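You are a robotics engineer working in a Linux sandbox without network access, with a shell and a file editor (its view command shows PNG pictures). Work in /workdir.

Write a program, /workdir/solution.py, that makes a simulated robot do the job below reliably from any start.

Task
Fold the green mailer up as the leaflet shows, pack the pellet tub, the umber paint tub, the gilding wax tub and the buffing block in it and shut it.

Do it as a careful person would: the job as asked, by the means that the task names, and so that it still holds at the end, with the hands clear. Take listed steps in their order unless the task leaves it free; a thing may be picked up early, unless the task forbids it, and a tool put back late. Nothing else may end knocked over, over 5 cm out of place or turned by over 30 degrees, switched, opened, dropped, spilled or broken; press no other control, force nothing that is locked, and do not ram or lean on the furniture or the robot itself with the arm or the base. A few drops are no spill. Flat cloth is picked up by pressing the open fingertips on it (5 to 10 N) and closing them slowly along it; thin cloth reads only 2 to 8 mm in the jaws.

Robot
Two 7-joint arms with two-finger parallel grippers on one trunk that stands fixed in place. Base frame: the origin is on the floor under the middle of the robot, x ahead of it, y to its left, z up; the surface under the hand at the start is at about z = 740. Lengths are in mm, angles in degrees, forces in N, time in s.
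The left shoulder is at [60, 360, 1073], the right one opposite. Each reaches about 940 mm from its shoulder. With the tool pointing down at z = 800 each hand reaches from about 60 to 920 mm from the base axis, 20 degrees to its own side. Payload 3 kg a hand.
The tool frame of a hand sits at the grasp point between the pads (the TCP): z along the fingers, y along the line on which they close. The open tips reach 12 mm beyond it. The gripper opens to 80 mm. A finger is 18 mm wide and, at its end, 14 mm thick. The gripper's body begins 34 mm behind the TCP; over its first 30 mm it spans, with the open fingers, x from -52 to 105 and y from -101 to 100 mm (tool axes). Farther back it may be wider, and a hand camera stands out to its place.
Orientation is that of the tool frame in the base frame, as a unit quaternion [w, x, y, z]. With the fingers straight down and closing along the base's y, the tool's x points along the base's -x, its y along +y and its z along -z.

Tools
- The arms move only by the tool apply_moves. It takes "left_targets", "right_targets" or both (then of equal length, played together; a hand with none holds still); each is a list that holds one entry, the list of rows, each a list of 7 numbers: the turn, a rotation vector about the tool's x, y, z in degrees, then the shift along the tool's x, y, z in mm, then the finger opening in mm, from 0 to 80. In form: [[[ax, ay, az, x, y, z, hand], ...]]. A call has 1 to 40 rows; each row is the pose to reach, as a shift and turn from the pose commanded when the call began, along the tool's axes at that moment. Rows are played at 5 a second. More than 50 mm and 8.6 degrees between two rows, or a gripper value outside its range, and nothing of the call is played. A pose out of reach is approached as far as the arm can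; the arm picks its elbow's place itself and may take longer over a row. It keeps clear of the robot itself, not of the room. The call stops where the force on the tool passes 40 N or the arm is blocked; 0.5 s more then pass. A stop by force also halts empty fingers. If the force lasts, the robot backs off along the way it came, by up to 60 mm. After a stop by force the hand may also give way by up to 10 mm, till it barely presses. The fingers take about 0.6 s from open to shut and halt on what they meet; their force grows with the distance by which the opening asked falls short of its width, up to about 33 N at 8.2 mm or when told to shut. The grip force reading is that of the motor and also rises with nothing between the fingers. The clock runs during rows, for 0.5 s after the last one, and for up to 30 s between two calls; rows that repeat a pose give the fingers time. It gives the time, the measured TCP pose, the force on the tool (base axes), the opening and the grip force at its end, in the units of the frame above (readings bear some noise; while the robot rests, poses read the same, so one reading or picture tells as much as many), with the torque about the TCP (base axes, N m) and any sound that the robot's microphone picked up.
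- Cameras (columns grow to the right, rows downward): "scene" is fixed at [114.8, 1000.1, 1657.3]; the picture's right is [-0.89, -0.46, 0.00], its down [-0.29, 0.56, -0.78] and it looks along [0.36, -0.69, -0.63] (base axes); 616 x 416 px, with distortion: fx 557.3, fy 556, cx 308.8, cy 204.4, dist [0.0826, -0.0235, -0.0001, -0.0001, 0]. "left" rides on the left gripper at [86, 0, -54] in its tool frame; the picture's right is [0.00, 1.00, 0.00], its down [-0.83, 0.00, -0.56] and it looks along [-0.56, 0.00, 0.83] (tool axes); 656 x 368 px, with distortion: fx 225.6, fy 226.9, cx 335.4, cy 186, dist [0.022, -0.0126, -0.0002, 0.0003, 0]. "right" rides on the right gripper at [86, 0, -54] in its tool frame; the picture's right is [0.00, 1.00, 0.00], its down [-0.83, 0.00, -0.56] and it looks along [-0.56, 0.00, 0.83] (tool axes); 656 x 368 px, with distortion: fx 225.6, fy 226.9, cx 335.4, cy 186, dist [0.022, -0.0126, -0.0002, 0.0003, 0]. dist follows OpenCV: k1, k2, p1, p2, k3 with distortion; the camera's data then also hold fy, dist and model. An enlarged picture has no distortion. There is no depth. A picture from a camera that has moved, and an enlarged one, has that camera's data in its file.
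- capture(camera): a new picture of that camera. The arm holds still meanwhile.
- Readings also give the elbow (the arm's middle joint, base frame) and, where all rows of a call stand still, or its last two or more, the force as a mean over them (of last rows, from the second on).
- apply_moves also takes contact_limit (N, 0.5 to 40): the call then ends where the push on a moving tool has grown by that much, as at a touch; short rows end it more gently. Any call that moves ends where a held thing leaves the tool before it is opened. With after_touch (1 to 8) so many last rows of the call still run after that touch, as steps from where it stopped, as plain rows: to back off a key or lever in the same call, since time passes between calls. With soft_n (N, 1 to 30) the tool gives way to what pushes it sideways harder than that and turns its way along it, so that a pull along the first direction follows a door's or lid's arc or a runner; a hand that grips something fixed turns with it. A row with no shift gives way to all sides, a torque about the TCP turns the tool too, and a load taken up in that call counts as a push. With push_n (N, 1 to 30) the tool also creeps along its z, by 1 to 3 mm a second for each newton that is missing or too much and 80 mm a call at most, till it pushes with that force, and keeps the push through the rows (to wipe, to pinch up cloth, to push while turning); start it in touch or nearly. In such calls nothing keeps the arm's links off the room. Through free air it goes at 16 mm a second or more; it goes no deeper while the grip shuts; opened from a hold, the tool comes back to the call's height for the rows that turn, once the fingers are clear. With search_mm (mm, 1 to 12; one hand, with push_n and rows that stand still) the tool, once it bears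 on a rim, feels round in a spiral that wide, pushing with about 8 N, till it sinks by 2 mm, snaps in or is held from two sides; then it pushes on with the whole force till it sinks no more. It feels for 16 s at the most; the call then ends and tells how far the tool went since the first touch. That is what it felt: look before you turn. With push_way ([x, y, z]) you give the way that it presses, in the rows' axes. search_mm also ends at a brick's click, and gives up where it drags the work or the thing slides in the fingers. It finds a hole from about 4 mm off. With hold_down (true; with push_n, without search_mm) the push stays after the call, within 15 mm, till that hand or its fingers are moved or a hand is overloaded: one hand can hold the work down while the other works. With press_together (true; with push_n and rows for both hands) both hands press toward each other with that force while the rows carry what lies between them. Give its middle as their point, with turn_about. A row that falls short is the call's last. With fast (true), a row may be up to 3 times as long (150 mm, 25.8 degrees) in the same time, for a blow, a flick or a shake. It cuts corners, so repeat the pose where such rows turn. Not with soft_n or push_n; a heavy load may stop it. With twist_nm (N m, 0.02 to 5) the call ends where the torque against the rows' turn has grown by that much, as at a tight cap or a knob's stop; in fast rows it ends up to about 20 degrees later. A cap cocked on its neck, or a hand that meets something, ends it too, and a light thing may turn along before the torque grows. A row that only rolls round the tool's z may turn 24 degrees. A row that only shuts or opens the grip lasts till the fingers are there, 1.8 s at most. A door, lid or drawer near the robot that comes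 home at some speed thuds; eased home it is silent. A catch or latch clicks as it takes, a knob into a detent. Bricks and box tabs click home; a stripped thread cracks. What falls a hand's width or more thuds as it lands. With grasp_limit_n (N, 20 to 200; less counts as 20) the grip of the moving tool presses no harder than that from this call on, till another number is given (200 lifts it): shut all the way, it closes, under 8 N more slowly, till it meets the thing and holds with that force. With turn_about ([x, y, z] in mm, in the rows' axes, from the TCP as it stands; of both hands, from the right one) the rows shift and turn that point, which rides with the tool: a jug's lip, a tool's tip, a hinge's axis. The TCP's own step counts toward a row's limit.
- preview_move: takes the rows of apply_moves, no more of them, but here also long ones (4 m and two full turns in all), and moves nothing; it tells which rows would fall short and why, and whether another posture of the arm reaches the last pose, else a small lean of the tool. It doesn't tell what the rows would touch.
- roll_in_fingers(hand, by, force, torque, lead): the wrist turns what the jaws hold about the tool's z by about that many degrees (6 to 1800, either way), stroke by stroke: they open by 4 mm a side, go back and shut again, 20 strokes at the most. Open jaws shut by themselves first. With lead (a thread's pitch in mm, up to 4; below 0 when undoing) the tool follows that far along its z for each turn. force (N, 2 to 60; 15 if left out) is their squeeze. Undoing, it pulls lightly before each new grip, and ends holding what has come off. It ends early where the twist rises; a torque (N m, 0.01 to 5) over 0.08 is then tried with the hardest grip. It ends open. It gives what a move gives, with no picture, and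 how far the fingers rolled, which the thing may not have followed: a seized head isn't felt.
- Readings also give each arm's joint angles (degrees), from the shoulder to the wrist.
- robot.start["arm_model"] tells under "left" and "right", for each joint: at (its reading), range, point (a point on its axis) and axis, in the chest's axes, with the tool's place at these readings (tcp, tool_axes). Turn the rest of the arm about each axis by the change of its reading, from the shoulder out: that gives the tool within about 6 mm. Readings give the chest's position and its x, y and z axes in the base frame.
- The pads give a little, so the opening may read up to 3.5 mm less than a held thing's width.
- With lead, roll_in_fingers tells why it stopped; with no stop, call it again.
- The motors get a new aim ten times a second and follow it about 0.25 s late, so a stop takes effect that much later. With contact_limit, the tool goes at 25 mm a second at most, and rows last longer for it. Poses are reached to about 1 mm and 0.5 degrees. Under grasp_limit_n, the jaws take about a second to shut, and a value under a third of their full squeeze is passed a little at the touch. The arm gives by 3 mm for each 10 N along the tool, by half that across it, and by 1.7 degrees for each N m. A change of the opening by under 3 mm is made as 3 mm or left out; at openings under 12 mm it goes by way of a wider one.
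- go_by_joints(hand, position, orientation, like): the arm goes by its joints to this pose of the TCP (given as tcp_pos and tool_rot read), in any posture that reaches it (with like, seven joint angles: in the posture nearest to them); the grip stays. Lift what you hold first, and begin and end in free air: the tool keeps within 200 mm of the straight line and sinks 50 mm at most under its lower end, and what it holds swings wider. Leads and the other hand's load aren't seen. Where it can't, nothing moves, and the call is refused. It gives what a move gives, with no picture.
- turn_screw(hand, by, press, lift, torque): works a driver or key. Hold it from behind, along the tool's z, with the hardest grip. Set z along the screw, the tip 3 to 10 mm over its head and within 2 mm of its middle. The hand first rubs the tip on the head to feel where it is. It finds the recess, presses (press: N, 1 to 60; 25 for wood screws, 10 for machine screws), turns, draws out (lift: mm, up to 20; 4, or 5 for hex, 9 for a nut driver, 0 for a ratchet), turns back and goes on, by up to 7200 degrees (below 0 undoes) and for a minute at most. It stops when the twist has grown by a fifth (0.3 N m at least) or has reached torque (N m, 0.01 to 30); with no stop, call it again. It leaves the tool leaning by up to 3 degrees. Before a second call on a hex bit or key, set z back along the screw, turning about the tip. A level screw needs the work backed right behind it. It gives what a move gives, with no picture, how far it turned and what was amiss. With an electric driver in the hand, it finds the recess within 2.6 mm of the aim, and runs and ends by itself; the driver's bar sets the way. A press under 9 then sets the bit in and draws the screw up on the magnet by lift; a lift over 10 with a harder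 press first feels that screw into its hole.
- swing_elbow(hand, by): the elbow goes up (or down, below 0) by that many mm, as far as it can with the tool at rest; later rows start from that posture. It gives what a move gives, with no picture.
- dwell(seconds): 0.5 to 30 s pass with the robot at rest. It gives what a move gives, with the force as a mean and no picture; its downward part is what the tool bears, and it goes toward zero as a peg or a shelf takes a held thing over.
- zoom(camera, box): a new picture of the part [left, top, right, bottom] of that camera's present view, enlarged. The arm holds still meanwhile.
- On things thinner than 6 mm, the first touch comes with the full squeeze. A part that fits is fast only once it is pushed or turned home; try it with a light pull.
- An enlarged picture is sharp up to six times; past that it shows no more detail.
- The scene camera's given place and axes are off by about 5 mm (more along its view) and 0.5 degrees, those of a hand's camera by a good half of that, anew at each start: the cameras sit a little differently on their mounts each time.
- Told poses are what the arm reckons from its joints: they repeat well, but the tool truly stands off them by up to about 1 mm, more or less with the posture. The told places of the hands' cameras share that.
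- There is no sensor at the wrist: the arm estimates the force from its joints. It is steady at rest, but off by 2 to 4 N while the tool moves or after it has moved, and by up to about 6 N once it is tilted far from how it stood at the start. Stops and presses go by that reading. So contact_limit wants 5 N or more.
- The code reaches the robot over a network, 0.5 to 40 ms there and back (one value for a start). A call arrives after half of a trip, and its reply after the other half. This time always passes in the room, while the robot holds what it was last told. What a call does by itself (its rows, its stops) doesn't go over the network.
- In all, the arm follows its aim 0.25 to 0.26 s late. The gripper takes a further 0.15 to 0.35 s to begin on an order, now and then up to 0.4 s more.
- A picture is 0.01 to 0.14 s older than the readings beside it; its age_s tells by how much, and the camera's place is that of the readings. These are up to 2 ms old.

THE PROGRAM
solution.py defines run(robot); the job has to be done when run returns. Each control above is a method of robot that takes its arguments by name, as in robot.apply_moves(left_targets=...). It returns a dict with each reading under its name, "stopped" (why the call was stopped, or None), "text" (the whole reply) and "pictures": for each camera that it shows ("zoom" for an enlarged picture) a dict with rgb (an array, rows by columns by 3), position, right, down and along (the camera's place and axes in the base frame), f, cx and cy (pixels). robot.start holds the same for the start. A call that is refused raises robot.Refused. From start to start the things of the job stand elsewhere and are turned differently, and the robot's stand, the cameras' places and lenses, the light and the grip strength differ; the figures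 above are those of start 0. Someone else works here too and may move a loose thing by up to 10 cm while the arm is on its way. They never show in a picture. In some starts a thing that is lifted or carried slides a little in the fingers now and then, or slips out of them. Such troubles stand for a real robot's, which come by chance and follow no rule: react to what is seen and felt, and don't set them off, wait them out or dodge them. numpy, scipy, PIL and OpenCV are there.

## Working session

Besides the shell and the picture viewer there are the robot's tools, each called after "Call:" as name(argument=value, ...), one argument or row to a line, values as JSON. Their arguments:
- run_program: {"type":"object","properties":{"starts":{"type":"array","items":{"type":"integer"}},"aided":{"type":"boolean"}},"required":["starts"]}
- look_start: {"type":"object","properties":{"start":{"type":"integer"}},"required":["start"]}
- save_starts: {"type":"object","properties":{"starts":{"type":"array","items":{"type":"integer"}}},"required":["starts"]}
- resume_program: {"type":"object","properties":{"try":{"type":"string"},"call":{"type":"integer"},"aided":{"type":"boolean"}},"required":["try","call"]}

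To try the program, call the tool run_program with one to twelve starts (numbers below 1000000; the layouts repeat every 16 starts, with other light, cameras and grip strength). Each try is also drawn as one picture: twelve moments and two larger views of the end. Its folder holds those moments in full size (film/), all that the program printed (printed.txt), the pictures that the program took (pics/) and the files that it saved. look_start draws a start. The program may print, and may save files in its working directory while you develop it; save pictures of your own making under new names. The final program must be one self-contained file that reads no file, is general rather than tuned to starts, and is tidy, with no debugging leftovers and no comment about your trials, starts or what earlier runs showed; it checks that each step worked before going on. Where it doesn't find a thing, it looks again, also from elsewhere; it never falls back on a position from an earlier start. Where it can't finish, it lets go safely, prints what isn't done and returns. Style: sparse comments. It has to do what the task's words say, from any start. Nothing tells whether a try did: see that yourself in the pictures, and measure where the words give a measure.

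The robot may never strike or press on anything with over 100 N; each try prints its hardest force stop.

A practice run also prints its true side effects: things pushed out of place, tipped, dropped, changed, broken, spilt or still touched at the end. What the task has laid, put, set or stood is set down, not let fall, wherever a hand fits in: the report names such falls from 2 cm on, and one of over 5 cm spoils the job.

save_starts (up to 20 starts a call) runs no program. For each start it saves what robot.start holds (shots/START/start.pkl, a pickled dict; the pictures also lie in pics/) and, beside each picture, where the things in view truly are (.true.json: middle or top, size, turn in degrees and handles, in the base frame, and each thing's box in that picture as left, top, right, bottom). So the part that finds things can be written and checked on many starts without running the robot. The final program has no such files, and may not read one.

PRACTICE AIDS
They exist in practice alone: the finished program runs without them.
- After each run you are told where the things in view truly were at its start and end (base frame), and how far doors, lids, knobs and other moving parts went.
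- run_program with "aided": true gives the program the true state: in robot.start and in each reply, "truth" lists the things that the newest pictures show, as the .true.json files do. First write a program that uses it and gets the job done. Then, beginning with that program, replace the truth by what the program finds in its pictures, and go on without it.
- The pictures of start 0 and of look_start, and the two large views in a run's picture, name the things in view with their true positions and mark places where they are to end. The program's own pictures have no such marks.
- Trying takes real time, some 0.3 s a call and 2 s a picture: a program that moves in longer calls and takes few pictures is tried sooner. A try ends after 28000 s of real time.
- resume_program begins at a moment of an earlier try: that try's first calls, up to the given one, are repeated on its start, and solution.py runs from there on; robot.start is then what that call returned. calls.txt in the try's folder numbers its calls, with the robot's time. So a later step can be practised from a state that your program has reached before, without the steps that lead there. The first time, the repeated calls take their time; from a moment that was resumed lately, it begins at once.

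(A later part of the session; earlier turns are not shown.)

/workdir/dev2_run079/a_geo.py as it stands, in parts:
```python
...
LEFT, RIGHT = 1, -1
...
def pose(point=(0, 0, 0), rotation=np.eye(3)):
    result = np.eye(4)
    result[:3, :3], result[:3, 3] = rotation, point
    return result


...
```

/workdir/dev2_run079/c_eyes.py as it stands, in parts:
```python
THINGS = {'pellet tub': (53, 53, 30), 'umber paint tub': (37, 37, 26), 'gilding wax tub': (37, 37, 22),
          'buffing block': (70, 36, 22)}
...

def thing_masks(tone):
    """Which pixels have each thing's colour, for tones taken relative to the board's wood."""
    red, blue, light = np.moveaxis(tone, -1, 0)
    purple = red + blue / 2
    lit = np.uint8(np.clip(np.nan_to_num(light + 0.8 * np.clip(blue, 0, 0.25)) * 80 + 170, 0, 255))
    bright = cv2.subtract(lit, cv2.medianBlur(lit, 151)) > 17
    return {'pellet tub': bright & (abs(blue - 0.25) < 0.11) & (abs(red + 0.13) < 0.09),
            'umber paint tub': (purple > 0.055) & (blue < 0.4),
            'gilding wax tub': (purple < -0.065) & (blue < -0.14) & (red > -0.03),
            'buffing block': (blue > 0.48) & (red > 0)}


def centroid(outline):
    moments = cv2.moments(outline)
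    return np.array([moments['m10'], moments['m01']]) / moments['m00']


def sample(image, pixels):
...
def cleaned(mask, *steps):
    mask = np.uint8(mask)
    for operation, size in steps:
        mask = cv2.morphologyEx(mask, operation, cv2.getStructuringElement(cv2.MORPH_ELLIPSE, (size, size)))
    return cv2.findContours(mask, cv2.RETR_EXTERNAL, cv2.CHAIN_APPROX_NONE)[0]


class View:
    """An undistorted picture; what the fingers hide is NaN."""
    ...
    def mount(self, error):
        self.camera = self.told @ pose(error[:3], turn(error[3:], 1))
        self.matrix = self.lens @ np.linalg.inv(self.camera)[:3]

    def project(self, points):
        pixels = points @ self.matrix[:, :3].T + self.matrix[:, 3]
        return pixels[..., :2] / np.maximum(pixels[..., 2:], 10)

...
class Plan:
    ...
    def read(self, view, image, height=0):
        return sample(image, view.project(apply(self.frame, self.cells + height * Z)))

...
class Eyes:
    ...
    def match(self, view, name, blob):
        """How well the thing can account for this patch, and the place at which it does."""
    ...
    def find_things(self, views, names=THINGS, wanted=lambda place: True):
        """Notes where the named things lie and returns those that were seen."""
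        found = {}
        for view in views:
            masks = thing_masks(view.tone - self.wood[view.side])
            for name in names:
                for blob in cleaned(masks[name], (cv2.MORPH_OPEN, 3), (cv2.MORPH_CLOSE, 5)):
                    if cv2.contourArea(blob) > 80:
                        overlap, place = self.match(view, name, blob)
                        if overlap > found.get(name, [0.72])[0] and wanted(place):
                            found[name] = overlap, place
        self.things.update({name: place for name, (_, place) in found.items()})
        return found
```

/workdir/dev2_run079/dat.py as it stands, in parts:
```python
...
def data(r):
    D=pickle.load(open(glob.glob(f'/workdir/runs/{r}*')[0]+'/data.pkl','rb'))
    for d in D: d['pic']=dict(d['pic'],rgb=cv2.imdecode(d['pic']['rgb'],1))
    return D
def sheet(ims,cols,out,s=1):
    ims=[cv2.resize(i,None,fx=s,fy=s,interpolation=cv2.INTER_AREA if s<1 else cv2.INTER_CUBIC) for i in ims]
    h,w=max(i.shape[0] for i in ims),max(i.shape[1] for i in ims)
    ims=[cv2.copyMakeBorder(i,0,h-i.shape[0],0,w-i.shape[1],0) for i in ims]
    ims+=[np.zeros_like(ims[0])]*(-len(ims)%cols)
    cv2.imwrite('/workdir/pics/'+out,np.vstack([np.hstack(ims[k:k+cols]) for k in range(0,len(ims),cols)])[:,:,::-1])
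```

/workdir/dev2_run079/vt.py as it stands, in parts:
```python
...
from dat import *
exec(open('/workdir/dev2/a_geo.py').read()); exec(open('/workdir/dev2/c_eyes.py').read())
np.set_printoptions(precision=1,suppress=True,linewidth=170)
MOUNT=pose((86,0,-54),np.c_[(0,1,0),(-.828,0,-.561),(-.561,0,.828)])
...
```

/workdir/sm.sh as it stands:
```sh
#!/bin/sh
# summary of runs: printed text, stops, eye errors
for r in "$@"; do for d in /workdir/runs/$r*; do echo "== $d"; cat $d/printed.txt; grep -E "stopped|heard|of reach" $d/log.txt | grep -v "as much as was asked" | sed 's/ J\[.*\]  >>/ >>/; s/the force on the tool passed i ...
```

View /workdir/pics/h1.png

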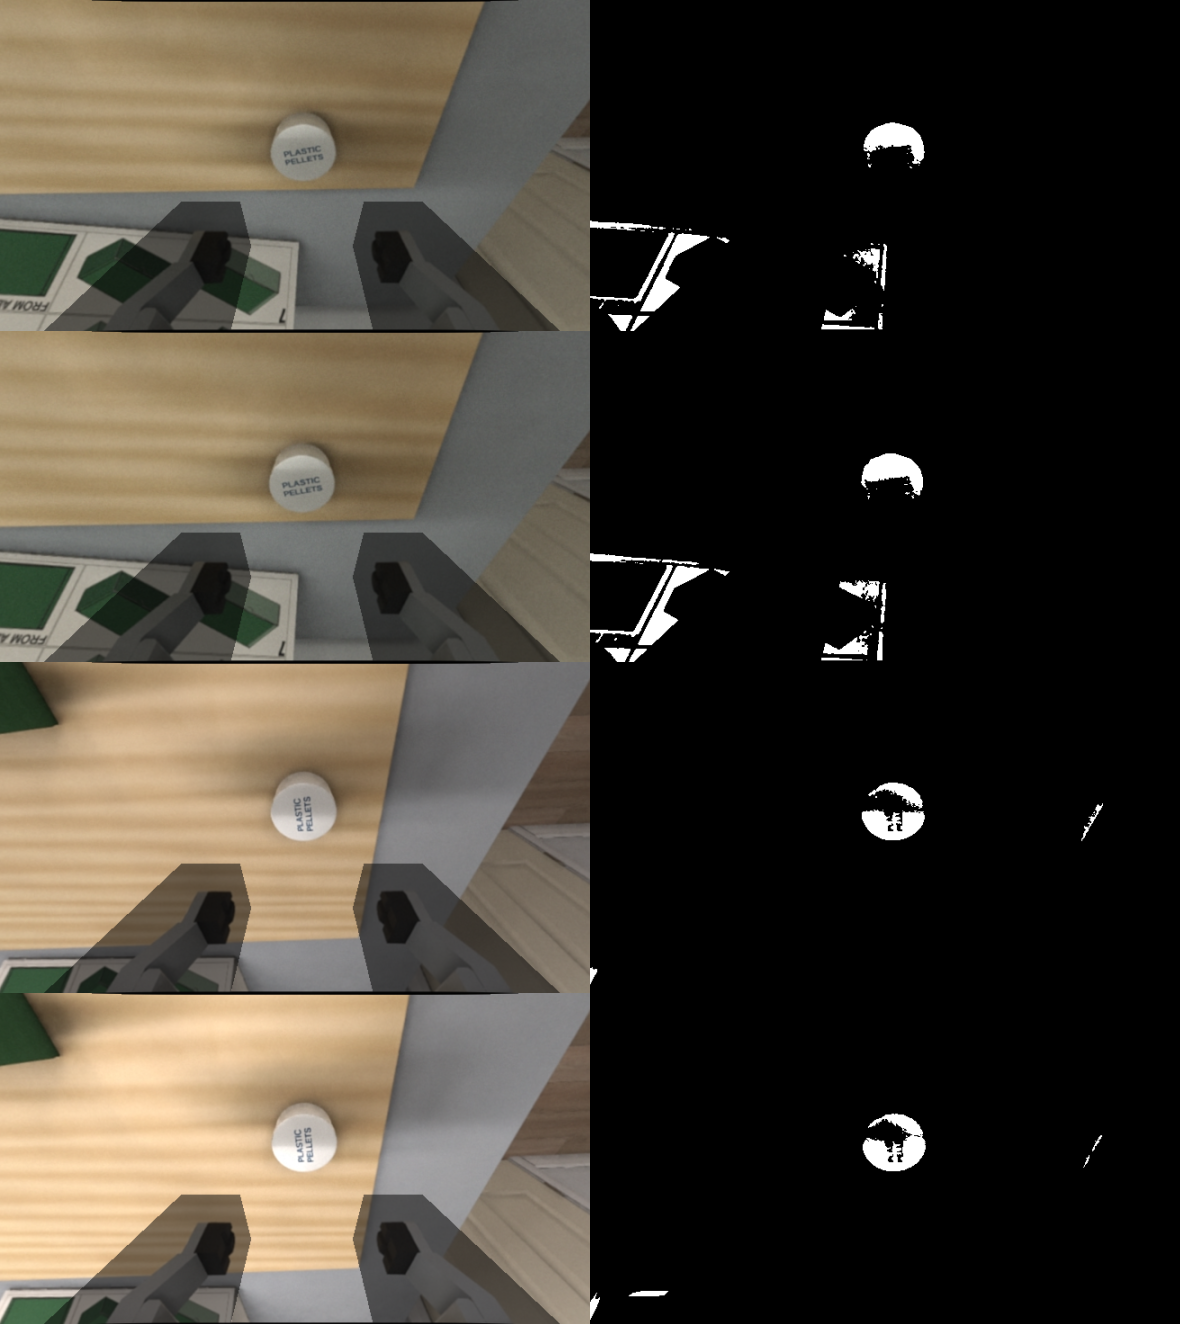

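```bash
cd /workdir && python3 - <<'E'
s=open('dev2/c_eyes.py').read()
old=s[s.index("def thing_masks"):s.index("def centroid")]
new='''def thing_masks(tone):
    """Which pixels have each thing's colour, for tones taken relative to the board's wood.

    The white tub has the hue of the table. It is brighter, but by less where a shadow falls on it.
    """
    red, blue, light = np.moveaxis(tone, -1, 0)
    purple = red + blue / 2
    lit = np.uint8(np.clip(np.nan_to_num(light + 0.8 * np.clip(blue, 0, 0.25)) * 80 + 170, 0, 255))
    brighter = np.int16(lit) - cv2.medianBlur(lit, 151)
    grey = (abs(blue - 0.25) < 0.11) & (abs(red + 0.13) < 0.09)
    return {'pellet tub': [grey & (brighter > least) for least in (17, 9, 1, -40)],
            'umber paint tub': [(purple > 0.055) & (blue < 0.4)],
            'gilding wax tub': [(purple < -0.065) & (blue < -0.14) & (red > -0.03)],
            'buffing block': [(blue > 0.48) & (red > 0)]}


'''
s=s.replace(old,new)
s=s.replace("""                for blob in cleaned(masks[name], (cv2.MORPH_OPEN, 3), (cv2.MORPH_CLOSE, 5)):
""","""                for blob in [blob for mask in masks[name] for blob in cleaned(mask, (cv2.MORPH_OPEN, 3), (cv2.MORPH_CLOSE, 5))]:
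""")
open('dev2/c_eyes.py','w').write(s)
E
cat > dev2/x4.py <<'E'
from vt import *
import os
def load(d):
    e=Eyes(None,None); e.__dict__.update(pickle.loads(d['eyes'])); return e
def mk(d,e,op):
    p=d['pic']; side=LEFT if d['cam']=='left' else RIGHT
    hand=pose(p['position'],np.c_[p['right'],p['down'],p['along']])@np.linalg.inv(MOUNT)
    v=View(p,side,hand,op); v.told[2,3]+=e.lift; v.mount(e.mounts[side]); return v
if __name__=='__main__':
  out=[]
  for r in sorted(os.path.basename(p) for a in sys.argv[1:] for p in glob.glob('/workdir/runs/%s*'%a)):
    D=pickle.load(open('/workdir/runs/'+r+'/data.pkl','rb'))
    for i,d in enumerate(D):
        if d['tag'] not in ('pick','look_for_things','look_into_box') or 'eyes' not in d: continue
        if r=='080_start8' and d['call']>280: continue
        e=load(d)
        for q in ([D[i-1],d] if d['tag']=='look_for_things' else [d]):
            q=dict(q,pic=dict(q['pic'],rgb=cv2.imdecode(q['pic']['rgb'],1)))
            v=mk(q,e,70 if d['tag']=='pick' else 80)
            M=thing_masks(v.tone-e.wood[v.side])
            for n in THINGS:
                T=d['truth'].get(n)
                if T is None: continue
                c=np.array(T['centre']); px=v.project(c)
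                for k,m in enumerate(M[n]):
                    for blob in cleaned(m,(cv2.MORPH_OPEN,3),(cv2.MORPH_CLOSE,5)):
                        if cv2.contourArea(blob)>80:
                            o,p=e.match(v,n,blob)
                            if o>0.5: out.append((r,q['call'],d['tag'],n,k,o,*(p[:2,3]-c[:2]),n in q['seen'],*px))
                out.append((r,q['call'],d['tag'],n,-1,0,0,0,n in q['seen'],*px))
  pickle.dump(out,open('/tmp/things.pkl','wb'))
E
cd dev2 && time python3 x4.py 079 080 && cat > x5.py <<'E'
import pickle,numpy as np,collections
O=pickle.load(open('/tmp/things.pkl','rb'))
G=collections.defaultdict(list)
for o in O: G[o[:4]].append(o)
print('false/inexact:')
for o in O:
    if o[5]>0.62 and np.hypot(o[6],o[7])>12 and o[8]: print(o[:5],np.round(o[5:8],2))
for tag in ('pick','look_for_things','look_into_box'):
  for n in ('pellet tub','umber paint tub','gilding wax tub','buffing block'):
    R=[]
    for k,L in G.items():
        if k[2]==tag and k[3]==n:
            b=max(L,key=lambda o:o[5])
            if (tag=='pick' and abs(b[9]-335)<40 and 110<b[10]<210) or (tag!='pick' and b[5]>.72): R.append(b)
    sc=np.array([b[5] for b in R]); er=np.array([np.hypot(b[6],b[7]) for b in R])
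    print(tag,n,len(R),'score',np.round(np.percentile(sc,[0,5,50]),2),'err',np.round(np.percentile(er,[50,95,100]),1),collections.Counter(b[4] for b in R))
    if tag=='pick': print('   low:',[(b[0][4:],b[1],round(b[5],2)) for b in R if b[5]<.84])
E
python3 x5.py
```

```text
false/inexact:
('079_start0', 14, 'look_for_things', 'buffing block', 0) [ 0.72  7.07 22.66]
('079_start0', 18, 'look_for_things', 'umber paint tub', 0) [  0.7  -15.66   9.22]
('079_start0', 20, 'pick', 'pellet tub', 3) [   0.65  190.38 -107.32]
('079_start0', 199, 'pick', 'pellet tub', 2) [ 0.66 28.69 89.82]
('079_start0', 248, 'pick', 'pellet tub', 2) [   0.62  199.79 -421.51]
('079_start1', 11, 'look_for_things', 'pellet tub', 2) [  0.63 169.5   10.62]
('079_start1', 11, 'look_for_things', 'umber paint tub', 0) [ 0.69  0.05 25.23]
('079_start1', 11, 'look_for_things', 'buffing block', 0) [ 0.75 -7.94 15.95]
('079_start1', 12, 'look_for_things', 'pellet tub', 0) [ 0.7   7.64 14.64]
('079_start1', 24, 'look_for_things', 'umber paint tub', 0) [ 0.7   0.07 25.67]
('079_start1', 24, 'look_for_things', 'buffing block', 0) [ 0.76 -7.94 15.05]
('079_start1', 37, 'look_for_things', 'buffing block', 0) [ 0.76 -7.28 14.28]
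('079_start1', 220, 'look_for_things', 'buffing block', 0) [ 0.76 -7.76 15.11]
('079_start1', 221, 'look_for_things', 'pellet tub', 0) [  0.72  -0.59 -12.44]
('079_start1', 243, 'pick', 'pellet tub', 0) [ 0.79 10.71 12.29]
('079_start1', 243, 'pick', 'pellet tub', 1) [ 0.8  10.64 11.7 ]
('079_start1', 243, 'pick', 'pellet tub', 2) [ 0.81 10.61 11.22]
('079_start1', 243, 'pick', 'pellet tub', 3) [ 0.82 10.52 10.72]
('079_start1', 260, 'pick', 'pellet tub', 1) [   0.65   73.36 -403.08]
('079_start1', 270, 'look_into_box', 'pellet tub', 2) [   0.64   73.67 -355.4 ]
('079_start1', 287, 'look_into_box', 'pellet tub', 1) [   0.64   29.75 -377.99]
('079_start1', 287, 'look_into_box', 'buffing block', 0) [ 0.65 -1.7  27.95]
('079_start12', 197, 'pick', 'pellet tub', 3) [  0.66 358.57 100.72]
('079_start12', 214, 'pick', 'pellet tub', 2) [   0.65  327.57 -226.52]
('079_start12', 214, 'pick', 'pellet tub', 3) [  0.66  68.03 347.82]
('079_start12', 224, 'look_into_box', 'pellet tub', 2) [   0.66  375.83 -626.06]
('079_start12', 239, 'look_into_box', 'pellet tub', 3) [  0.67 371.55 538.84]
('079_start2', 12, 'look_for_things', 'pellet tub', 0) [  0.64  -3.77 -16.04]
('079_start2', 14, 'pick', 'pellet tub', 2) [   0.7    45.18 -674.18]
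('079_start2', 191, 'look_for_things', 'pellet tub', 0) [  0.63  -2.29 -19.35]
('079_start2', 196, 'pick', 'pellet tub', 1) [  0.76  17.38 140.11]
('079_start2', 213, 'look_for_things', 'pellet tub', 1) [ 0.71  3.32 13.66]
('079_start2', 218, 'pick', 'umber paint tub', 0) [  0.95   4.81 -13.64]
('080_start10', 15, 'look_for_things', 'pellet tub', 2) [ 6.9000e-01 -9.0520e+01 -7.7656e+02]
('080_start10', 31, 'look_for_things', 'pellet tub', 2) [ 6.8000e-01 -4.6130e+01 -7.7533e+02]
('080_start10', 33, 'pick', 'pellet tub', 3) [  0.68 239.67 -22.46]
('080_start10', 46, 'pick', 'pellet tub', 3) [  0.67 202.7   55.74]
('080_start10', 252, 'look_into_box', 'pellet tub', 1) [   0.71   71.92 -383.17]
('080_start10', 267, 'look_into_box', 'pellet tub', 1) [   0.7    72.92 -383.24]
('080_start10', 272, 'pick', 'pellet tub', 3) [  0.67 326.38 259.9 ]
('080_start11', 25, 'look_for_things', 'pellet tub', 2) [  0.64 189.62  13.54]
('080_start11', 196, 'look_for_things', 'pellet tub', 1) [  0.63 123.64 145.63]
('080_start11', 199, 'look_for_things', 'pellet tub', 1) [   0.69   24.32 -633.27]
('080_start11', 216, 'look_into_box', 'buffing block', 0) [ 0.8  -1.99 26.23]
('080_start11', 233, 'look_into_box', 'buffing block', 0) [ 0.76 -4.15 24.13]
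('080_start11', 248, 'look_into_box', 'buffing block', 0) [ 0.79 -4.7  25.37]
('080_start11', 253, 'pick', 'pellet tub', 3) [   0.64  306.18 -114.05]
('080_start11', 269, 'look_for_things', 'pellet tub', 1) [   0.63  229.95 -377.25]
('080_start11', 270, 'look_for_things', 'pellet tub', 1) [  0.67 248.56 288.12]
('080_start11', 273, 'look_for_things', 'pellet tub', 2) [   0.66  369.04 -121.11]
('080_start11', 273, 'look_for_things', 'buffing block', 0) [ 0.68 12.52  5.83]
('080_start11', 274, 'look_for_things', 'buffing block', 0) [ 0.62 15.5  -0.46]
('080_start14', 11, 'look_for_things', 'buffing block', 0) [ 0.71  0.98 30.52]
('080_start14', 12, 'look_for_things', 'pellet tub', 1) [ 0.77  5.61 13.92]
('080_start14', 24, 'look_for_things', 'pellet tub', 2) [ 6.3000e-01  1.1501e+02 -6.4663e+02]
('080_start14', 24, 'look_for_things', 'buffing block', 0) [ 0.67  1.96 32.75]
('080_start14', 37, 'look_for_things', 'buffing block', 0) [ 0.67  2.83 32.14]
('080_start14', 201, 'look_for_things', 'buffing block', 0) [ 0.69  0.35 31.55]
('080_start14', 222, 'look_into_box', 'buffing block', 0) [  0.68 -10.34  29.59]
('080_start14', 239, 'look_into_box', 'buffing block', 0) [ 0.68 13.24 -9.68]
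('080_start14', 254, 'look_into_box', 'buffing block', 0) [ 0.71 -8.06 31.13]
('080_start20', 201, 'look_for_things', 'umber paint tub', 0) [ 0.64 -7.31 27.98]
('080_start20', 210, 'pick', 'umber paint tub', 0) [ 0.75 10.71 52.35]
('080_start20', 222, 'look_into_box', 'pellet tub', 1) [   0.67   82.71 -351.93]
('080_start21', 178, 'look_for_things', 'pellet tub', 1) [ 6.4000e-01  1.7045e+02 -6.5240e+02]
('080_start21', 179, 'look_for_things', 'pellet tub', 0) [  0.73 141.84  56.39]
('080_start21', 184, 'pick', 'pellet tub', 1) [  0.67  19.73 164.59]
('080_start21', 192, 'look_into_box', 'gilding wax tub', 0) [  0.69   9.29 -13.56]
('080_start21', 198, 'look_for_things', 'pellet tub', 0) [  0.69 147.47  61.04]
('080_start21', 203, 'pick', 'pellet tub', 1) [  0.66  19.65 163.9 ]
('080_start21', 211, 'look_into_box', 'gilding wax tub', 0) [  0.69   9.15 -13.81]
('080_start21', 217, 'look_for_things', 'pellet tub', 0) [  0.7  144.32  57.88]
('080_start21', 222, 'pick', 'pellet tub', 1) [  0.67  19.36 163.75]
('080_start21', 230, 'look_into_box', 'gilding wax tub', 0) [  0.71   8.32 -12.85]
('080_start21', 235, 'look_for_things', 'pellet tub', 1) [ 6.3000e-01  1.6979e+02 -6.4985e+02]
('080_start21', 236, 'look_for_things', 'pellet tub', 0) [  0.69 146.31  61.19]
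('080_start21', 241, 'pick', 'pellet tub', 1) [  0.65  19.25 163.64]
('080_start21', 249, 'look_into_box', 'gilding wax tub', 0) [  0.7   10.09 -13.6 ]
('080_start21', 255, 'look_for_things', 'pellet tub', 0) [  0.7  143.81  58.24]
('080_start21', 260, 'pick', 'pellet tub', 1) [  0.66  19.29 164.02]
('080_start21', 271, 'look_into_box', 'gilding wax tub', 0) [  0.69   8.97 -11.76]
('080_start21', 278, 'look_for_things', 'pellet tub', 0) [  0.73 198.01  46.13]
('080_start21', 283, 'pick', 'pellet tub', 1) [  0.68   5.88 157.44]
('080_start21', 295, 'look_into_box', 'pellet tub', 1) [   0.64   63.98 -383.91]
('080_start21', 295, 'look_into_box', 'gilding wax tub', 0) [  0.7    9.09 -13.47]
('080_start21', 312, 'look_into_box', 'pellet tub', 0) [   0.69   63.46 -411.21]
('080_start21', 317, 'pick', 'pellet tub', 1) [   0.64  155.49 -435.38]
('080_start21', 317, 'pick', 'pellet tub', 2) [   0.62   64.87 -417.68]
('080_start22', 208, 'pick', 'umber paint tub', 0) [6.2000e-01 1.6589e+02 8.6932e+02]
('080_start22', 257, 'pick', 'pellet tub', 1) [   0.71  -16.59 -440.93]
('080_start25', 11, 'look_for_things', 'pellet tub', 2) [  0.68 144.86  31.27]
('080_start25', 11, 'look_for_things', 'buffing block', 0) [ 0.75 -9.1  22.16]
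('080_start25', 12, 'look_for_things', 'pellet tub', 0) [ 0.75  5.14 12.89]
('080_start25', 27, 'look_for_things', 'buffing block', 0) [ 0.75 -8.25 23.68]
('080_start25', 33, 'pick', 'buffing block', 0) [  0.7  -13.26   6.94]
('080_start25', 43, 'look_for_things', 'buffing block', 0) [ 0.76 -8.22 24.03]
('080_start25', 44, 'look_for_things', 'pellet tub', 0) [0.65 8.34 9.49]
('080_start25', 246, 'pick', 'pellet tub', 2) [ 0.71 28.06 85.9 ]
('080_start25', 246, 'pick', 'pellet tub', 2) [  0.65 -53.8   81.3 ]
('080_start29', 11, 'look_for_things', 'buffing block', 0) [ 0.78 -8.71 20.83]
('080_start29', 14, 'pick', 'buffing block', 0) [  0.67 -18.11  23.88]
('080_start29', 24, 'look_for_things', 'pellet tub', 2) [   0.7    29.9  -653.66]
('080_start29', 24, 'look_for_things', 'buffing block', 0) [ 0.76 -7.95 19.74]
('080_start29', 37, 'look_for_things', 'pellet tub', 2) [   0.71   25.16 -651.97]
('080_start29', 37, 'look_for_things', 'buffing block', 0) [ 0.76 -8.05 19.56]
('080_start29', 213, 'look_for_things', 'buffing block', 0) [ 0.77 -8.2  20.31]
('080_start29', 216, 'look_for_things', 'pellet tub', 2) [ 0.64 80.35 58.43]
('080_start29', 222, 'pick', 'pellet tub', 2) [ 0.73 20.08 84.26]
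('080_start29', 234, 'look_into_box', 'buffing block', 0) [ 0.75 -9.33 27.67]
('080_start29', 251, 'look_into_box', 'buffing block', 0) [  0.75 -11.37  28.07]
('080_start29', 266, 'look_into_box', 'buffing block', 0) [  0.76 -11.67  29.7 ]
('080_start3', 24, 'look_for_things', 'pellet tub', 2) [  0.68 -50.99  76.03]
('080_start3', 187, 'look_for_things', 'pellet tub', 2) [  0.63 194.31 -48.76]
('080_start3', 187, 'look_for_things', 'pellet tub', 2) [  0.68 -45.82  79.42]
('080_start3', 193, 'pick', 'pellet tub', 1) [  0.65  23.36 107.64]
('080_start3', 193, 'pick', 'pellet tub', 2) [  0.64 186.07 -14.34]
('080_start31', 11, 'look_for_things', 'pellet tub', 2) [  0.85 188.84 -14.9 ]
('080_start31', 14, 'pick', 'pellet tub', 3) [  0.68 234.2   36.47]
('080_start31', 43, 'look_for_things', 'pellet tub', 1) [  0.63  -3.49 139.79]
('080_start31', 214, 'look_for_things', 'umber paint tub', 0) [ 0.67 -2.15 32.33]
('080_start31', 219, 'look_for_things', 'pellet tub', 1) [ 6.3000e-01 -6.3700e+00 -6.8929e+02]
('080_start31', 225, 'pick', 'pellet tub', 1) [  0.74  34.36 121.02]
('080_start31', 242, 'pick', 'pellet tub', 0) [ 0.79  9.2  13.72]
('080_start31', 242, 'pick', 'pellet tub', 1) [ 0.8   9.33 13.27]
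('080_start31', 242, 'pick', 'pellet tub', 2) [ 0.8   9.41 13.4 ]
('080_start31', 242, 'pick', 'pellet tub', 3) [ 0.8   9.51 13.5 ]
('080_start31', 254, 'look_into_box', 'pellet tub', 1) [   0.79  177.52 -426.14]
('080_start31', 263, 'look_for_things', 'pellet tub', 1) [   0.71   53.6  -423.55]
('080_start31', 280, 'look_into_box', 'pellet tub', 1) [   0.79  173.35 -432.23]
('080_start31', 286, 'pick', 'buffing block', 0) [ 0.65 -1.28 14.93]
('080_start7', 14, 'look_for_things', 'buffing block', 0) [ 0.63 10.9  32.87]
('080_start7', 15, 'look_for_things', 'pellet tub', 2) [   0.74 -125.16 -686.58]
('080_start7', 212, 'pick', 'pellet tub', 1) [  0.69  18.82 136.73]
('080_start7', 229, 'pick', 'pellet tub', 3) [  0.7  156.73 211.64]
('080_start7', 241, 'look_into_box', 'pellet tub', 3) [   0.67  323.74 -635.12]
('080_start7', 261, 'pick', 'pellet tub', 0) [  0.62  -8.62 -10.07]
('080_start8', 11, 'look_for_things', 'umber paint tub', 0) [ 0.63 -3.63 25.98]
('080_start8', 12, 'look_for_things', 'pellet tub', 1) [0.72 8.72 9.9 ]
('080_start8', 24, 'look_for_things', 'umber paint tub', 0) [ 0.63 -5.07 27.85]
('080_start8', 25, 'look_for_things', 'pellet tub', 1) [ 0.69 13.22 12.52]
('080_start8', 25, 'look_for_things', 'pellet tub', 2) [ 0.78 16.75 10.09]
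('080_start8', 27, 'pick', 'gilding wax tub', 0) [  0.71 -17.63   9.13]
('080_start8', 38, 'look_for_things', 'pellet tub', 1) [ 0.74 12.42 11.02]
('080_start8', 41, 'look_for_things', 'pellet tub', 1) [  0.66  -2.62 -17.08]
('080_start8', 54, 'look_for_things', 'pellet tub', 1) [ 0.68 13.21 12.8 ]
('080_start8', 54, 'look_for_things', 'pellet tub', 2) [ 0.81 12.75  8.63]
('080_start8', 57, 'look_for_things', 'pellet tub', 1) [  0.65  -2.21 -19.82]
('080_start8', 57, 'look_for_things', 'pellet tub', 2) [ 6.3000e-01 -2.6844e+02 -7.1999e+02]
('080_start8', 219, 'look_for_things', 'pellet tub', 1) [   0.63 -134.59  227.24]
('080_start8', 220, 'look_for_things', 'pellet tub', 2) [  0.7   -1.3  -14.71]
('080_start8', 241, 'look_for_things', 'pellet tub', 1) [   0.7  -136.04  226.16]
('080_start8', 242, 'look_for_things', 'pellet tub', 1) [   0.75 -136.81 -615.52]
('080_start8', 242, 'look_for_things', 'pellet tub', 2) [  0.66  -3.32 -16.83]
('080_start8', 266, 'look_for_things', 'pellet tub', 1) [  0.68   1.37 -12.31]
('080_start8', 266, 'look_for_things', 'pellet tub', 1) [   0.63 -136.54 -610.63]
('080_start8', 266, 'look_for_things', 'pellet tub', 2) [  0.65  -1.49 -18.41]
pick pellet tub 31 score [0.93 0.94 0.95] err [2.  3.6 4.2] Counter({0: 12, 3: 8, 1: 7, 2: 4})
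   low: []
pick umber paint tub 24 score [0.88 0.89 0.95] err [1.9 4.7 5.6] Counter({0: 24})
   low: []
pick gilding wax tub 20 score [0.86 0.89 0.94] err [2.3 4.1 4.2] Counter({0: 20})
   low: []
pick buffing block 22 score [0.93 0.93 0.94] err [2.1 4.5 6.1] Counter({0: 22})
   low: []
look_for_things pellet tub 131 score [0.73 0.77 0.94] err [  2.    8.1 697.9] Counter({0: 98, 3: 17, 2: 14, 1: 2})
look_for_things umber paint tub 84 score [0.74 0.81 0.91] err [2.5 6.1 7.8] Counter({0: 84})
look_for_things gilding wax tub 102 score [0.8  0.81 0.87] err [3.1 5.5 8.5] Counter({0: 102})
look_for_things buffing block 124 score [0.75 0.76 0.87] err [ 4.  20.7 25.4] Counter({0: 124})
look_into_box pellet tub 69 score [0.74 0.88 0.94] err [3.1 7.  9.7] Counter({2: 40, 1: 11, 3: 9, 0: 9})
look_into_box umber paint tub 48 score [0.75 0.83 0.94] err [2.4 5.  9.2] Counter({0: 48})
look_into_box gilding wax tub 46 score [0.77 0.84 0.89] err [2.5 6.6 8.6] Counter({0: 46})
look_into_box buffing block 42 score [0.75 0.76 0.87] err [ 4.  29.1 31.9] Counter({0: 42})
real	0m19.102s
user	0m19.611s
sys	0m0.505s
```

```bash
cd /workdir/dev2 && cat > x6.py <<'E'
from x4 import *
ims=[]
for r,c,n in (('080_start29',11,'buffing block'),('080_start14',11,'buffing block'),('080_start21',179,'pellet tub'),('080_start31',11,'pellet tub')):
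    D=data(r); i=[k for k,d in enumerate(D) if d['call']==c][0]; d=D[i]
    e=load(next(q for q in D[i:] if 'eyes' in q)); v=mk(d,e,80)
    rgb=cv2.undistort(d['pic']['rgb'],v.lens,np.array(d['pic']['dist'])); rgb[np.isnan(v.greenness)]//=2
    m=thing_masks(v.tone-e.wood[v.side])[n][2 if r=='080_start31' else 0]
    for b in cleaned(m,(cv2.MORPH_OPEN,3),(cv2.MORPH_CLOSE,5)):
        if cv2.contourArea(b)>80 and e.match(v,n,b)[0]>.6: cv2.drawContours(rgb,[b],-1,(255,0,0),1)
    ims.append(rgb)
sheet(ims,2,'h2.png',0.9)
E
python3 x6.py; grep THINGS ../runs/080_start29/log.txt ../runs/080_start14/log.txt | cut -c1-200 | head -12
```

```text
../runs/080_start29/log.txt:12 THINGS pel 0.91 [-1.7,-3.2,1.3] buf 0.83 [-0.0,-0.1,1.3] pai 0.95 [-1.1,2.1,1.3] wax 0.90 [-4.6,2.6,2.2]
../runs/080_start29/log.txt:14 THINGS pai 0.95 [-1.2,1.4,1.3]
../runs/080_start29/log.txt:25 THINGS pel 0.91 [-2.3,-3.1,1.3] buf 0.84 [0.4,-0.5,1.3] pai 0.95 [-0.6,1.5,1.3] wax 0.90 [-4.3,2.2,2.0]
../runs/080_start29/log.txt:27 THINGS wax 0.86 [-0.4,1.7,1.8]
../runs/080_start29/log.txt:38 THINGS pel 0.88 [-2.7,-3.4,1.3] buf 0.83 [0.2,-0.6,1.3] pai 0.94 [-0.4,1.6,1.3]
../runs/080_start29/log.txt:41 THINGS wax 0.96 [-0.5,1.6,1.3]
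../runs/080_start29/log.txt:214 THINGS pel 0.93 [-2.1,-2.5,0.6] buf 0.84 [1.2,-0.4,0.6] pai 0.96 [-0.6,1.8,0.6]
../runs/080_start29/log.txt:217 THINGS wax 0.97 [-0.5,1.5,0.6]
../runs/080_start29/log.txt:222 THINGS pel 0.93 [-2.7,-0.8,0.6]
../runs/080_start29/log.txt:234 THINGS pel 0.95 [1.0,-0.7,0.6]
../runs/080_start29/log.txt:239 THINGS pai 0.94 [-0.7,1.4,0.6]
../runs/080_start29/log.txt:251 THINGS pel 0.93 [1.0,1.2,0.6] pai 0.91 [-3.8,2.5,0.6]
```

View /workdir/pics/h2.png

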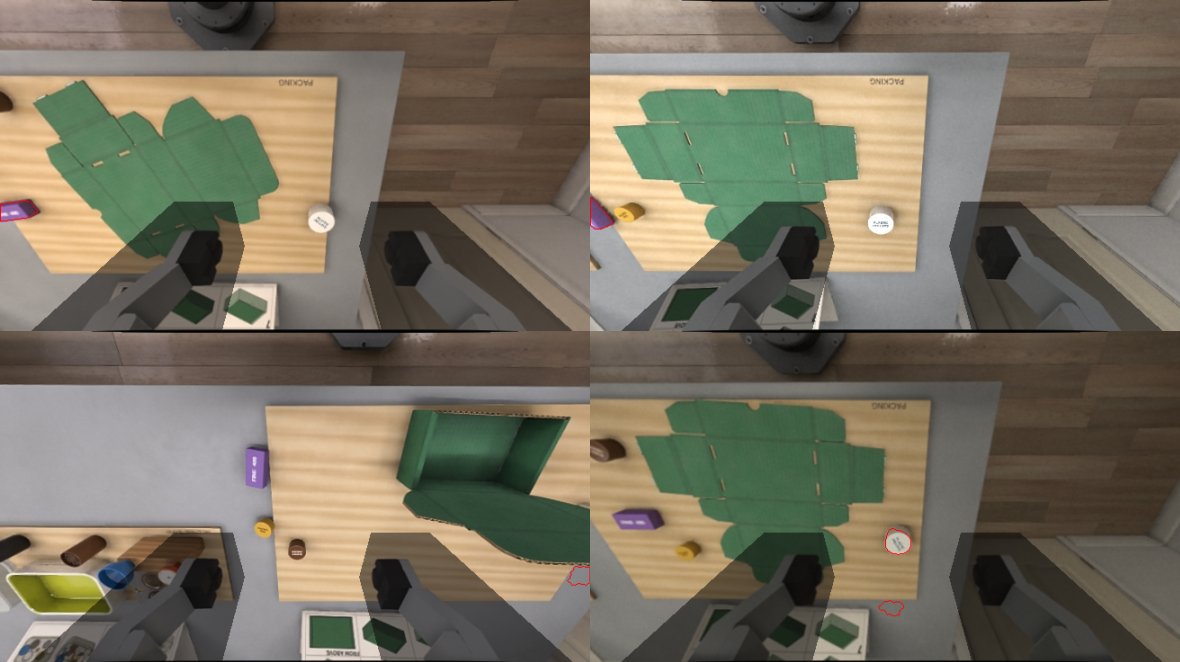

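```bash
cd /workdir && grep -n "raise_side_wall" -A0 runs/080_start7/log.txt | cut -c1-330 | head -24; echo; grep -n "raise_front_wall\|back_out" runs/080_start22/log.txt | cut -c1-420 | head -14; echo; ./sm.sh 080 | grep -v "not where" | cut -c1-150 | grep -v "click" | head -70
```

```text
100:114 raise_side_wall:812 M[-1,2,0] y0 r[-5,-190,19]F[-1,-1,0]w0
101:115 raise_side_wall:813 M[-1,2,0] y0 r[-5,-189,6]F[-3,-2,9]w0
102:116 raise_side_wall:814 M[0,-23,68] y0 t41 RFE=85 ROW=39 RWT=2 l[-59,-2,134]F[-2,6,2]w3 r[-4,-190,6]F[-1,-2,8]w0
103:117 raise_side_wall:815 M[0,-23,67] y0 t41 r[-4,-190,6]F[-2,-2,8]w0
104:118 raise_side_wall:816 M[1,-11,48] y0 t29 RFE=83 ROW=29 RWT=-0 l[-59,23,109]F[-2,-3,3]w3 r[-4,-190,6]F[-2,-3,9]w0
105:119 raise_side_wall:817 M[0,-10,48] y0 t29 r[-6,-245,55]F[0,1,-1]w0
106:120 raise_side_wall:818 M[-1,2,0] y-1 ROW=16 l[-59,61,36]F[-1,-1,4]w3
107:121 raise_side_wall:822 M[-1,2,1] y-1 RFE=80 r[-5,-175,41]F[0,0,-2]w80
108:122 raise_side_wall:823 M[-1,3,1] y0 RBE=88 RFE=89 RIW=6 ROW=86 RWT=7 r[-6,-57,115]F[0,-1,0]w80
109:123 raise_side_wall:824 M[-1,3,1] y0
110:124 raise_side_wall:825 M[-1,2,1] y-1 RIW=1 RWT=1 r[-6,-192,185]F[0,0,-1]w80
--
140:156 raise_side_wall:812 M[0,-1,1] y0 l[-6,190,18]F[0,0,2]w0
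141:157 raise_side_wall:813 M[0,-1,1] y0 l[-5,190,6]F[-5,-3,13]w0
142:158 raise_side_wall:814 M[0,0,0] y0 FW=90 r[-59,-40,86]F[1,0,-2]w0  >> stopped in row 5 (right hand): the held thing left the tool
143:159 raise_side_wall:815 M[0,0,0] y0
144:160 raise_side_wall:816 M[0,0,0] y0 r[-59,-24,108]F[1,-1,-1]w0
145:161 raise_side_wall:817 M[0,0,0] y0 l[-5,247,59]F[1,-1,0]w0
146:162 raise_side_wall:818 M[0,-3,0] y0 r[-56,-52,62]F[2,1,3]w0  >> stopped in row 8 (right hand): the force on the tool passed its limit at 53 N
147:163 raise_side_wall:818 M[0,-4,0] y0 l[-5,247,56]F[1,0,0]w0 r[-55,-53,63]F[-1,1,3]w0  >> stopped in row 7 (right hand): the force on the tool passed its limit at 47 N
--
155:172 raise_side_wall:812 M[-1,-1,1] y-0 FW=90 l[-5,189,19]F[-1,0,1]w0
156:173 raise_side_wall:813 M[-1,-1,1] y-0 l[-5,190,6]F[-4,0,14]w0
157:174 raise_side_wall:814 M[0,20,61] y-0 t36 LBE=80 LFE=84 LOW=34 LWT=2 l[-4,191,6]F[-1,1,14]w0 r[-59,-8,125]F[-1,-6,1]w3 J[29,28,-24,135,65,35,-54][69,34,-20,99,3,60,-38]  >> right hand out of reach: row 9 (row 9: the arm would meet the other arm; short by 4.0 mm and 1.0 degrees)

43:52 raise_front_wall:711 M[0,0,1] y-0 l[17,20,23]F[-1,0,0]w80 r[-126,-170,199]F[0,0,-1]w0
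44:53 raise_front_wall:712 M[0,0,1] y-0 l[17,20,6]F[-4,6,18]w80
45:54 raise_front_wall:714 M[0,-1,1] y-0 l[17,20,6]F[-3,5,17]w80 r[-134,-25,8]F[0,2,2]w0
46:55 raise_front_wall:715 M[0,-1,1] y-0 l[17,20,6]F[-3,5,18]w80 r[-123,-25,-25]F[-16,-3,2]w0
47:56 raise_front_wall:716 M[4,-1,3] y1 t2 BW=2 FW=16 l[20,19,7]F[2,4,18]w80 r[-113,-25,10]F[-7,-1,-3]w0
48:57 raise_front_wall:717 M[4,-1,1] y1 BW=0 FW=126 l[20,19,6]F[4,3,16]w80 r[-36,-25,34]F[-4,0,3]w0
49:58 raise_front_wall:718 M[4,-1,1] y1 l[20,19,6]F[4,3,16]w80
50:59 raise_front_wall:719 M[4,-1,1] y1 FW=74 l[19,19,6]F[3,3,15]w80 r[-118,-25,97]F[0,1,0]w0 J[47,32,-4,122,23,43,-156][-92,-18,164,136,147,-25,-78]  >> right hand out of reach: row 8 (row 8: the arm would meet the other arm; short by 11.0 mm and 4.0 degrees)
51:60 back_out:260 M[4,-1,1] y1 l[19,19,6]F[3,2,15]w80 r[-116,-25,-9]F[-1,-1,1]w0
52:61 back_out:260 M[4,-1,1] y1 l[19,19,6]F[-1,0,2]w80 r[-116,-26,-10]F[-2,0,3]w0  >> stopped in row 8 (right hand): the force on the tool passed its limit at 48 N
53:62 back_out:260 M[4,-1,1] y1 l[19,19,6]F[-1,-1,1]w80 r[-116,-25,-10]F[-2,1,1]w0  >> stopped in row 5 (right hand): the force on the tool passed its limit at 42 N
54:63 back_out:264 M[4,-1,1] y1 l[19,19,6]F[-1,-1,1]w80 r[-116,-25,-10]F[-2,0,0]w40
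55:64 back_out:265 M[4,-1,1] y1 l[20,20,126]F[-2,1,0]w80 r[-116,-26,110]F[-2,0,0]w40

== /workdir/runs/080_start10
DONE
== /workdir/runs/080_start11
DONE
78 raise_back_wall:768  stopped in row 5 (right hand): F at 40 N
122 raise_side_wall:814  left hand out of reach: row 9 (row 9: the arm would meet the other arm; short by 3.0 mm and 1.0 degrees)
== /workdir/runs/080_start14
DONE
== /workdir/runs/080_start20
raising the left wall: stopped in row 7 (right hand): the force on the tool passed its limit at 45 N (the readings are from after the stop); the comma
packing the umber paint tub: the umber paint tub slipped out
DONE
153 raise_side_wall:814  stopped in row 6 (right hand): the held thing left the tool
157 raise_side_wall:818  stopped in row 8 (right hand): F at 56 N
158 raise_side_wall:818  stopped in row 7 (right hand): F at 45 N
159 back_out:260  stopped in row 4 (right hand): F at 43 N
160 back_out:260  stopped in row 11 (right hand): F at 50 N
232 pack:1305  stopped in row 5 (right hand): the held thing left the tool
== /workdir/runs/080_start21
packing the pellet tub: the pellet tub is not between the fingers
DONE
31 drag_blank:700  stopped in row 29 (left hand): F at 40 N
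== /workdir/runs/080_start22
raising the front wall: the right hand cannot get there
DONE
59 raise_front_wall:719  right hand out of reach: row 8 (row 8: the arm would meet the other arm; short by 11.0 mm and 4.0 degrees
61 back_out:260  stopped in row 8 (right hand): F at 48 N
62 back_out:260  stopped in row 5 (right hand): F at 42 N
== /workdir/runs/080_start25
DONE
== /workdir/runs/080_start29
DONE
== /workdir/runs/080_start3
DONE
66 raise_back_wall:776  stopped in row 4 (right hand): F at 40 N
== /workdir/runs/080_start31
packing the umber paint tub: the umber paint tub slipped out
DONE
247 pack:1305  stopped in row 6 (right hand): the held thing left the tool
== /workdir/runs/080_start7
raising the left wall: stopped in row 7 (right hand): the force on the tool passed its limit at 47 N (the readings are from after the stop); the comma
DONE
158 raise_side_wall:814  stopped in row 5 (right hand): the held thing left the tool
162 raise_side_wall:818  stopped in row 8 (right hand): F at 53 N
163 raise_side_wall:818  stopped in row 7 (right hand): F at 47 N
164 back_out:260  stopped in row 4 (right hand): F at 47 N
165 back_out:260  stopped in row 11 (right hand): F at 48 N
174 raise_side_wall:814  right hand out of reach: row 9 (row 9: the arm would meet the other arm; short by 4.0 mm and 1.0 degrees)
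== /workdir/runs/080_start8
Not done: packing the pellet tub and the umber paint tub and the gilding wax tub and the buffing block at call 493
```

```bash
cd /workdir && grep -h "left the tool" runs/*/log.txt | awk '{print $2}' | sed 's/:.*//' | sort | uniq -c; awk '$1>=74 && $1<=80' runs/080_start11/log.txt | cut -c1-260; echo; awk '$1>=63 && $1<=68' runs/080_start3/log.txt | cut -c1-260; echo; awk '$1>=25 && $1<=34' runs/080_start21/log.txt | cut -c1-260; echo;  awk '$1>=258 && $1<=266' runs/080_start21/log.txt | cut -c1-260; echo; grep -h "click_side" runs/080_start29/log.txt runs/080_start10/log.txt | cut -c1-250
```

```text
      3 pack
      2 raise_side_wall
74 let_go:734 M[1,2,9] y1 t7 FW=74 r[-58,50,32]F[-2,1,-1]w44
75 let_go:735 M[1,2,9] y1 t7 r[-66,49,101]F[0,-1,-2]w44
76 raise_back_wall:766 M[0,1,9] y1 t7 r[0,-15,18]F[0,1,-1]w80
77 raise_back_wall:767 M[0,1,1] y1 BW=10 L=7 l[248,41,71]F[1,1,-1]w80 r[1,-15,3]F[-5,-2,14]w80
78 raise_back_wall:768 M[-1,1,3] y1 t2 BW=17 L=9 l[235,40,106]F[0,1,0]w80  >> stopped in row 5 (right hand): the force on the tool passed its limit at 40 N
79 raise_back_wall:768 M[-1,2,1] y1 BW=85 l[63,41,208]F[1,0,1]w80 r[2,-14,2]F[-1,0,17]w80
80 raise_back_wall:770 M[-1,2,1] y1 BW=40 L=1 l[207,42,145]F[1,0,0]w80 r[2,-14,2]F[-1,0,17]w80

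63 raise_back_wall:770 M[-2,1,1] y-0 BW=40 L=1 l[206,41,146]F[0,0,0]w80 r[0,-14,3]F[-3,-2,15]w80
64 raise_back_wall:771 M[-3,0,2] y-0 r[-20,-120,90]F[0,-1,0]w80
65 raise_back_wall:775 M[-4,-1,2] y-0 r[0,-197,14]F[-1,-1,0]w70
66 raise_back_wall:776 M[-5,-1,1] y1 r[0,-197,3]F[-1,-1,1]w70  >> stopped in row 4 (right hand): the force on the tool passed its limit at 40 N
67 raise_back_wall:776 M[-5,-1,1] y1 l[207,41,146]F[1,0,-1]w80 r[0,-197,3]F[-7,-5,19]w70
68 raise_back_wall:778 M[-5,-1,2] y1 L=11 l[-70,41,149]F[3,-3,0]w79 r[0,-196,3]F[-6,-4,19]w70

25 EYE True 0.96 at[577.0,-29.6,85.5] err[0.0,-0.6,-0.5]
26 drag_blank:693 M[50,-48,1] y86 l[-111,49,13]F[-2,0,0]w0 r[211,-147,13]F[-1,1,-2]w0
27 drag_blank:696 M[50,-48,1] y86 l[-111,49,-9]F[-1,0,2]w0
28 drag_blank:698 M[50,-48,1] y86 l[-111,49,0]F[0,0,1]w0
29 drag_blank:696 M[50,-48,1] y86 r[211,-146,0]F[-1,0,0]w0  >> stopped in row 11 (right hand): the force on the tool changed by as much as was asked; the commanded pose now lies on the row's line,as far along as the tool got
30 drag_blank:698 M[50,-48,1] y86 r[210,-147,0]F[0,1,-1]w0
31 drag_blank:700 M[20,-39,1] y51 l[-52,124,0]F[-2,-1,1]w2 r[95,-197,0]F[-1,1,-1]w0  >> stopped in row 29 (left hand): the force on the tool passed its limit at 40 N
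32 drag_blank:700 M[-3,-1,1] y0 l[76,158,0]F[-1,1,1]w0 r[-76,-160,-1]F[-1,-2,-1]w0
33 drag_blank:702 M[-3,-1,1] y0 l[81,163,120]F[-2,0,0]w0 r[-79,-163,120]F[0,1,-3]w0
34 look:1107 M[-3,-1,1] y0 l[-59,180,329]F[-1,-1,0]w80 r[-59,-179,329]F[0,-1,-2]w79 J[-20,-25,38,136,17,65,-82][77,-25,-46,134,-20,66,-48]

258 EYE True 0.90 at[530.3,12.2,-2.8] err[0.3,-0.8,-0.8] BW=88/89
259 pick:1135 M[0,1,0] y1 l[124,288,111]F[-1,-1,3]w73
260 THINGS pel 0.76 [2.5,2.3,0.6]
261 pick:1143 M[0,1,0] y1 pel[65,293,14] l[125,290,47]F[-1,-1,1]w73
262 pick:1144 M[0,1,0] y1 l[124,290,12]F[-1,-1,1]w73
263 pick:1146 M[0,1,0] y1 l[124,290,12]F[-1,-1,1]w0
264 back_out:260 M[0,1,0] y1 l[124,287,110]F[-1,-1,1]w73 r[-129,-180,330]F[-1,1,-2]w80
265 back_out:264 M[0,1,0] y1 l[124,287,110]F[-1,-1,1]w73 r[-130,-180,330]F[-1,1,-2]w80
266 back_out:265 M[0,1,0] y1 l[124,287,231]F[-1,-1,1]w73 r[-129,-181,329]F[0,1,-2]w80

167 click_side_wall:888 M[2,-4,1] y1 LFE=77 RIW=82 RWT=84 TAB[76.46,3.07] l[1,89,63]F[3,-2,12]w53 r[-2,-94,21]F[-2,2,2]w19
168 click_side_wall:889 M[2,-4,1] y1 RIW=90 RWT=79 TAB[79.69,2.98] l[1,89,63]F[3,-2,12]w53 r[-2,-95,22]F[-2,2,2]w17
169 click_side_wall:890 M[2,-3,0] y1 RIW=110 RWT=69 TAB[90.31,2.64] l[1,90,63]F[3,-2,11]w53 r[-2,-97,21]F[-3,-5,4]w10
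170 click_side_wall:891 M[1,-2,1] y0 LBE=76 RIW=100 RWT=81 TAB[91.7,1.25] l[0,90,63]F[3,-1,12]w52 r[-2,-97,16]F[0,-2,-1]w10  >> heard: click,click
171 click_side_wall:892 M[1,-2,0] y0 TAB[90.46,1.35] l[0,90,63]F[3,-1,12]w52 r[-2,-95,17]F[-1,1,-1]w20
201 click_side_wall:888 M[2,0,1] y-0 LIW=108 LWT=72 TAB[91.62,2.26] TAB[90.46,1.35] l[-3,95,21]F[0,-3,0]w9
202 click_side_wall:889 M[1,0,1] y-0 LIW=101 LWT=78 TAB[90.42,1.67] TAB[90.46,1.35] l[-2,95,21]F[1,-2,-1]w14
203 click_side_wall:890 M[1,0,1] y-0 TAB[91.73,1.49] TAB[90.46,1.35] l[-2,95,21]F[1,-1,-2]w10
204 click_side_wall:891 M[0,0,1] y-0 LIW=99 LWT=82 TAB[91.69,1.21] TAB[90.46,1.35] l[-2,95,16]F[2,0,1]w10  >> heard: click,click
205 click_side_wall:892 M[1,0,1] y-0 TAB[90.44,1.25] TAB[90.46,1.35] l[-2,95,16]F[0,-1,2]w20
171 click_side_wall:888 M[2,-2,1] y1 LBE=76 LFE=74 RBE=90 RIW=109 RWT=71 TAB[91.67,2.38] r[-2,-98,21]F[0,-5,5]w9
172 click_side_wall:889 M[2,-3,1] y-0 TAB[90.08,2.63] r[-2,-98,21]F[0,0,1]w14
173 click_side_wall:890 M[1,-3,2] y-0 RWT=69 TAB[90.4,2.64] r[-2,-98,22]F[0,-4,0]w10
174 click_side_wall:891 M[1,-1,2] y-0 LFE=77 RIW=99 RWT=81 TAB[91.49,1.22] r[-2,-96,16]F[-1,-3,-1]w10  >> heard: click,click
175 click_side_wall:892 M[1,-1,1] y-0 TAB[90.45,1.3] r[-3,-95,17]F[0,-1,0]w20
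205 click_side_wall:888 M[2,-2,2] y-0 LIW=109 LWT=71 TAB[91.66,2.37] TAB[90.45,1.3] l[-1,94,22]F[-3,2,1]w9
206 click_side_wall:889 M[1,-1,2] y-0 LWT=70 TAB[90.18,2.63] TAB[90.45,1.3] l[-2,95,23]F[0,1,-2]w14
207 click_side_wall:890 M[1,-1,2] y-0 TAB[91.68,2.43] TAB[90.45,1.3] l[-1,94,23]F[0,3,-2]w9
208 click_side_wall:891 M[1,-1,2] y-0 LIW=98 LWT=83 TAB[91.67,1.06] TAB[90.45,1.3] l[-1,95,16]F[1,3,-3]w10  >> heard: click,click
209 click_side_wall:892 M[0,-1,2] y-0 TAB[90.42,1.13] TAB[90.45,1.3] l[-1,93,17]F[-1,2,-2]w20
```

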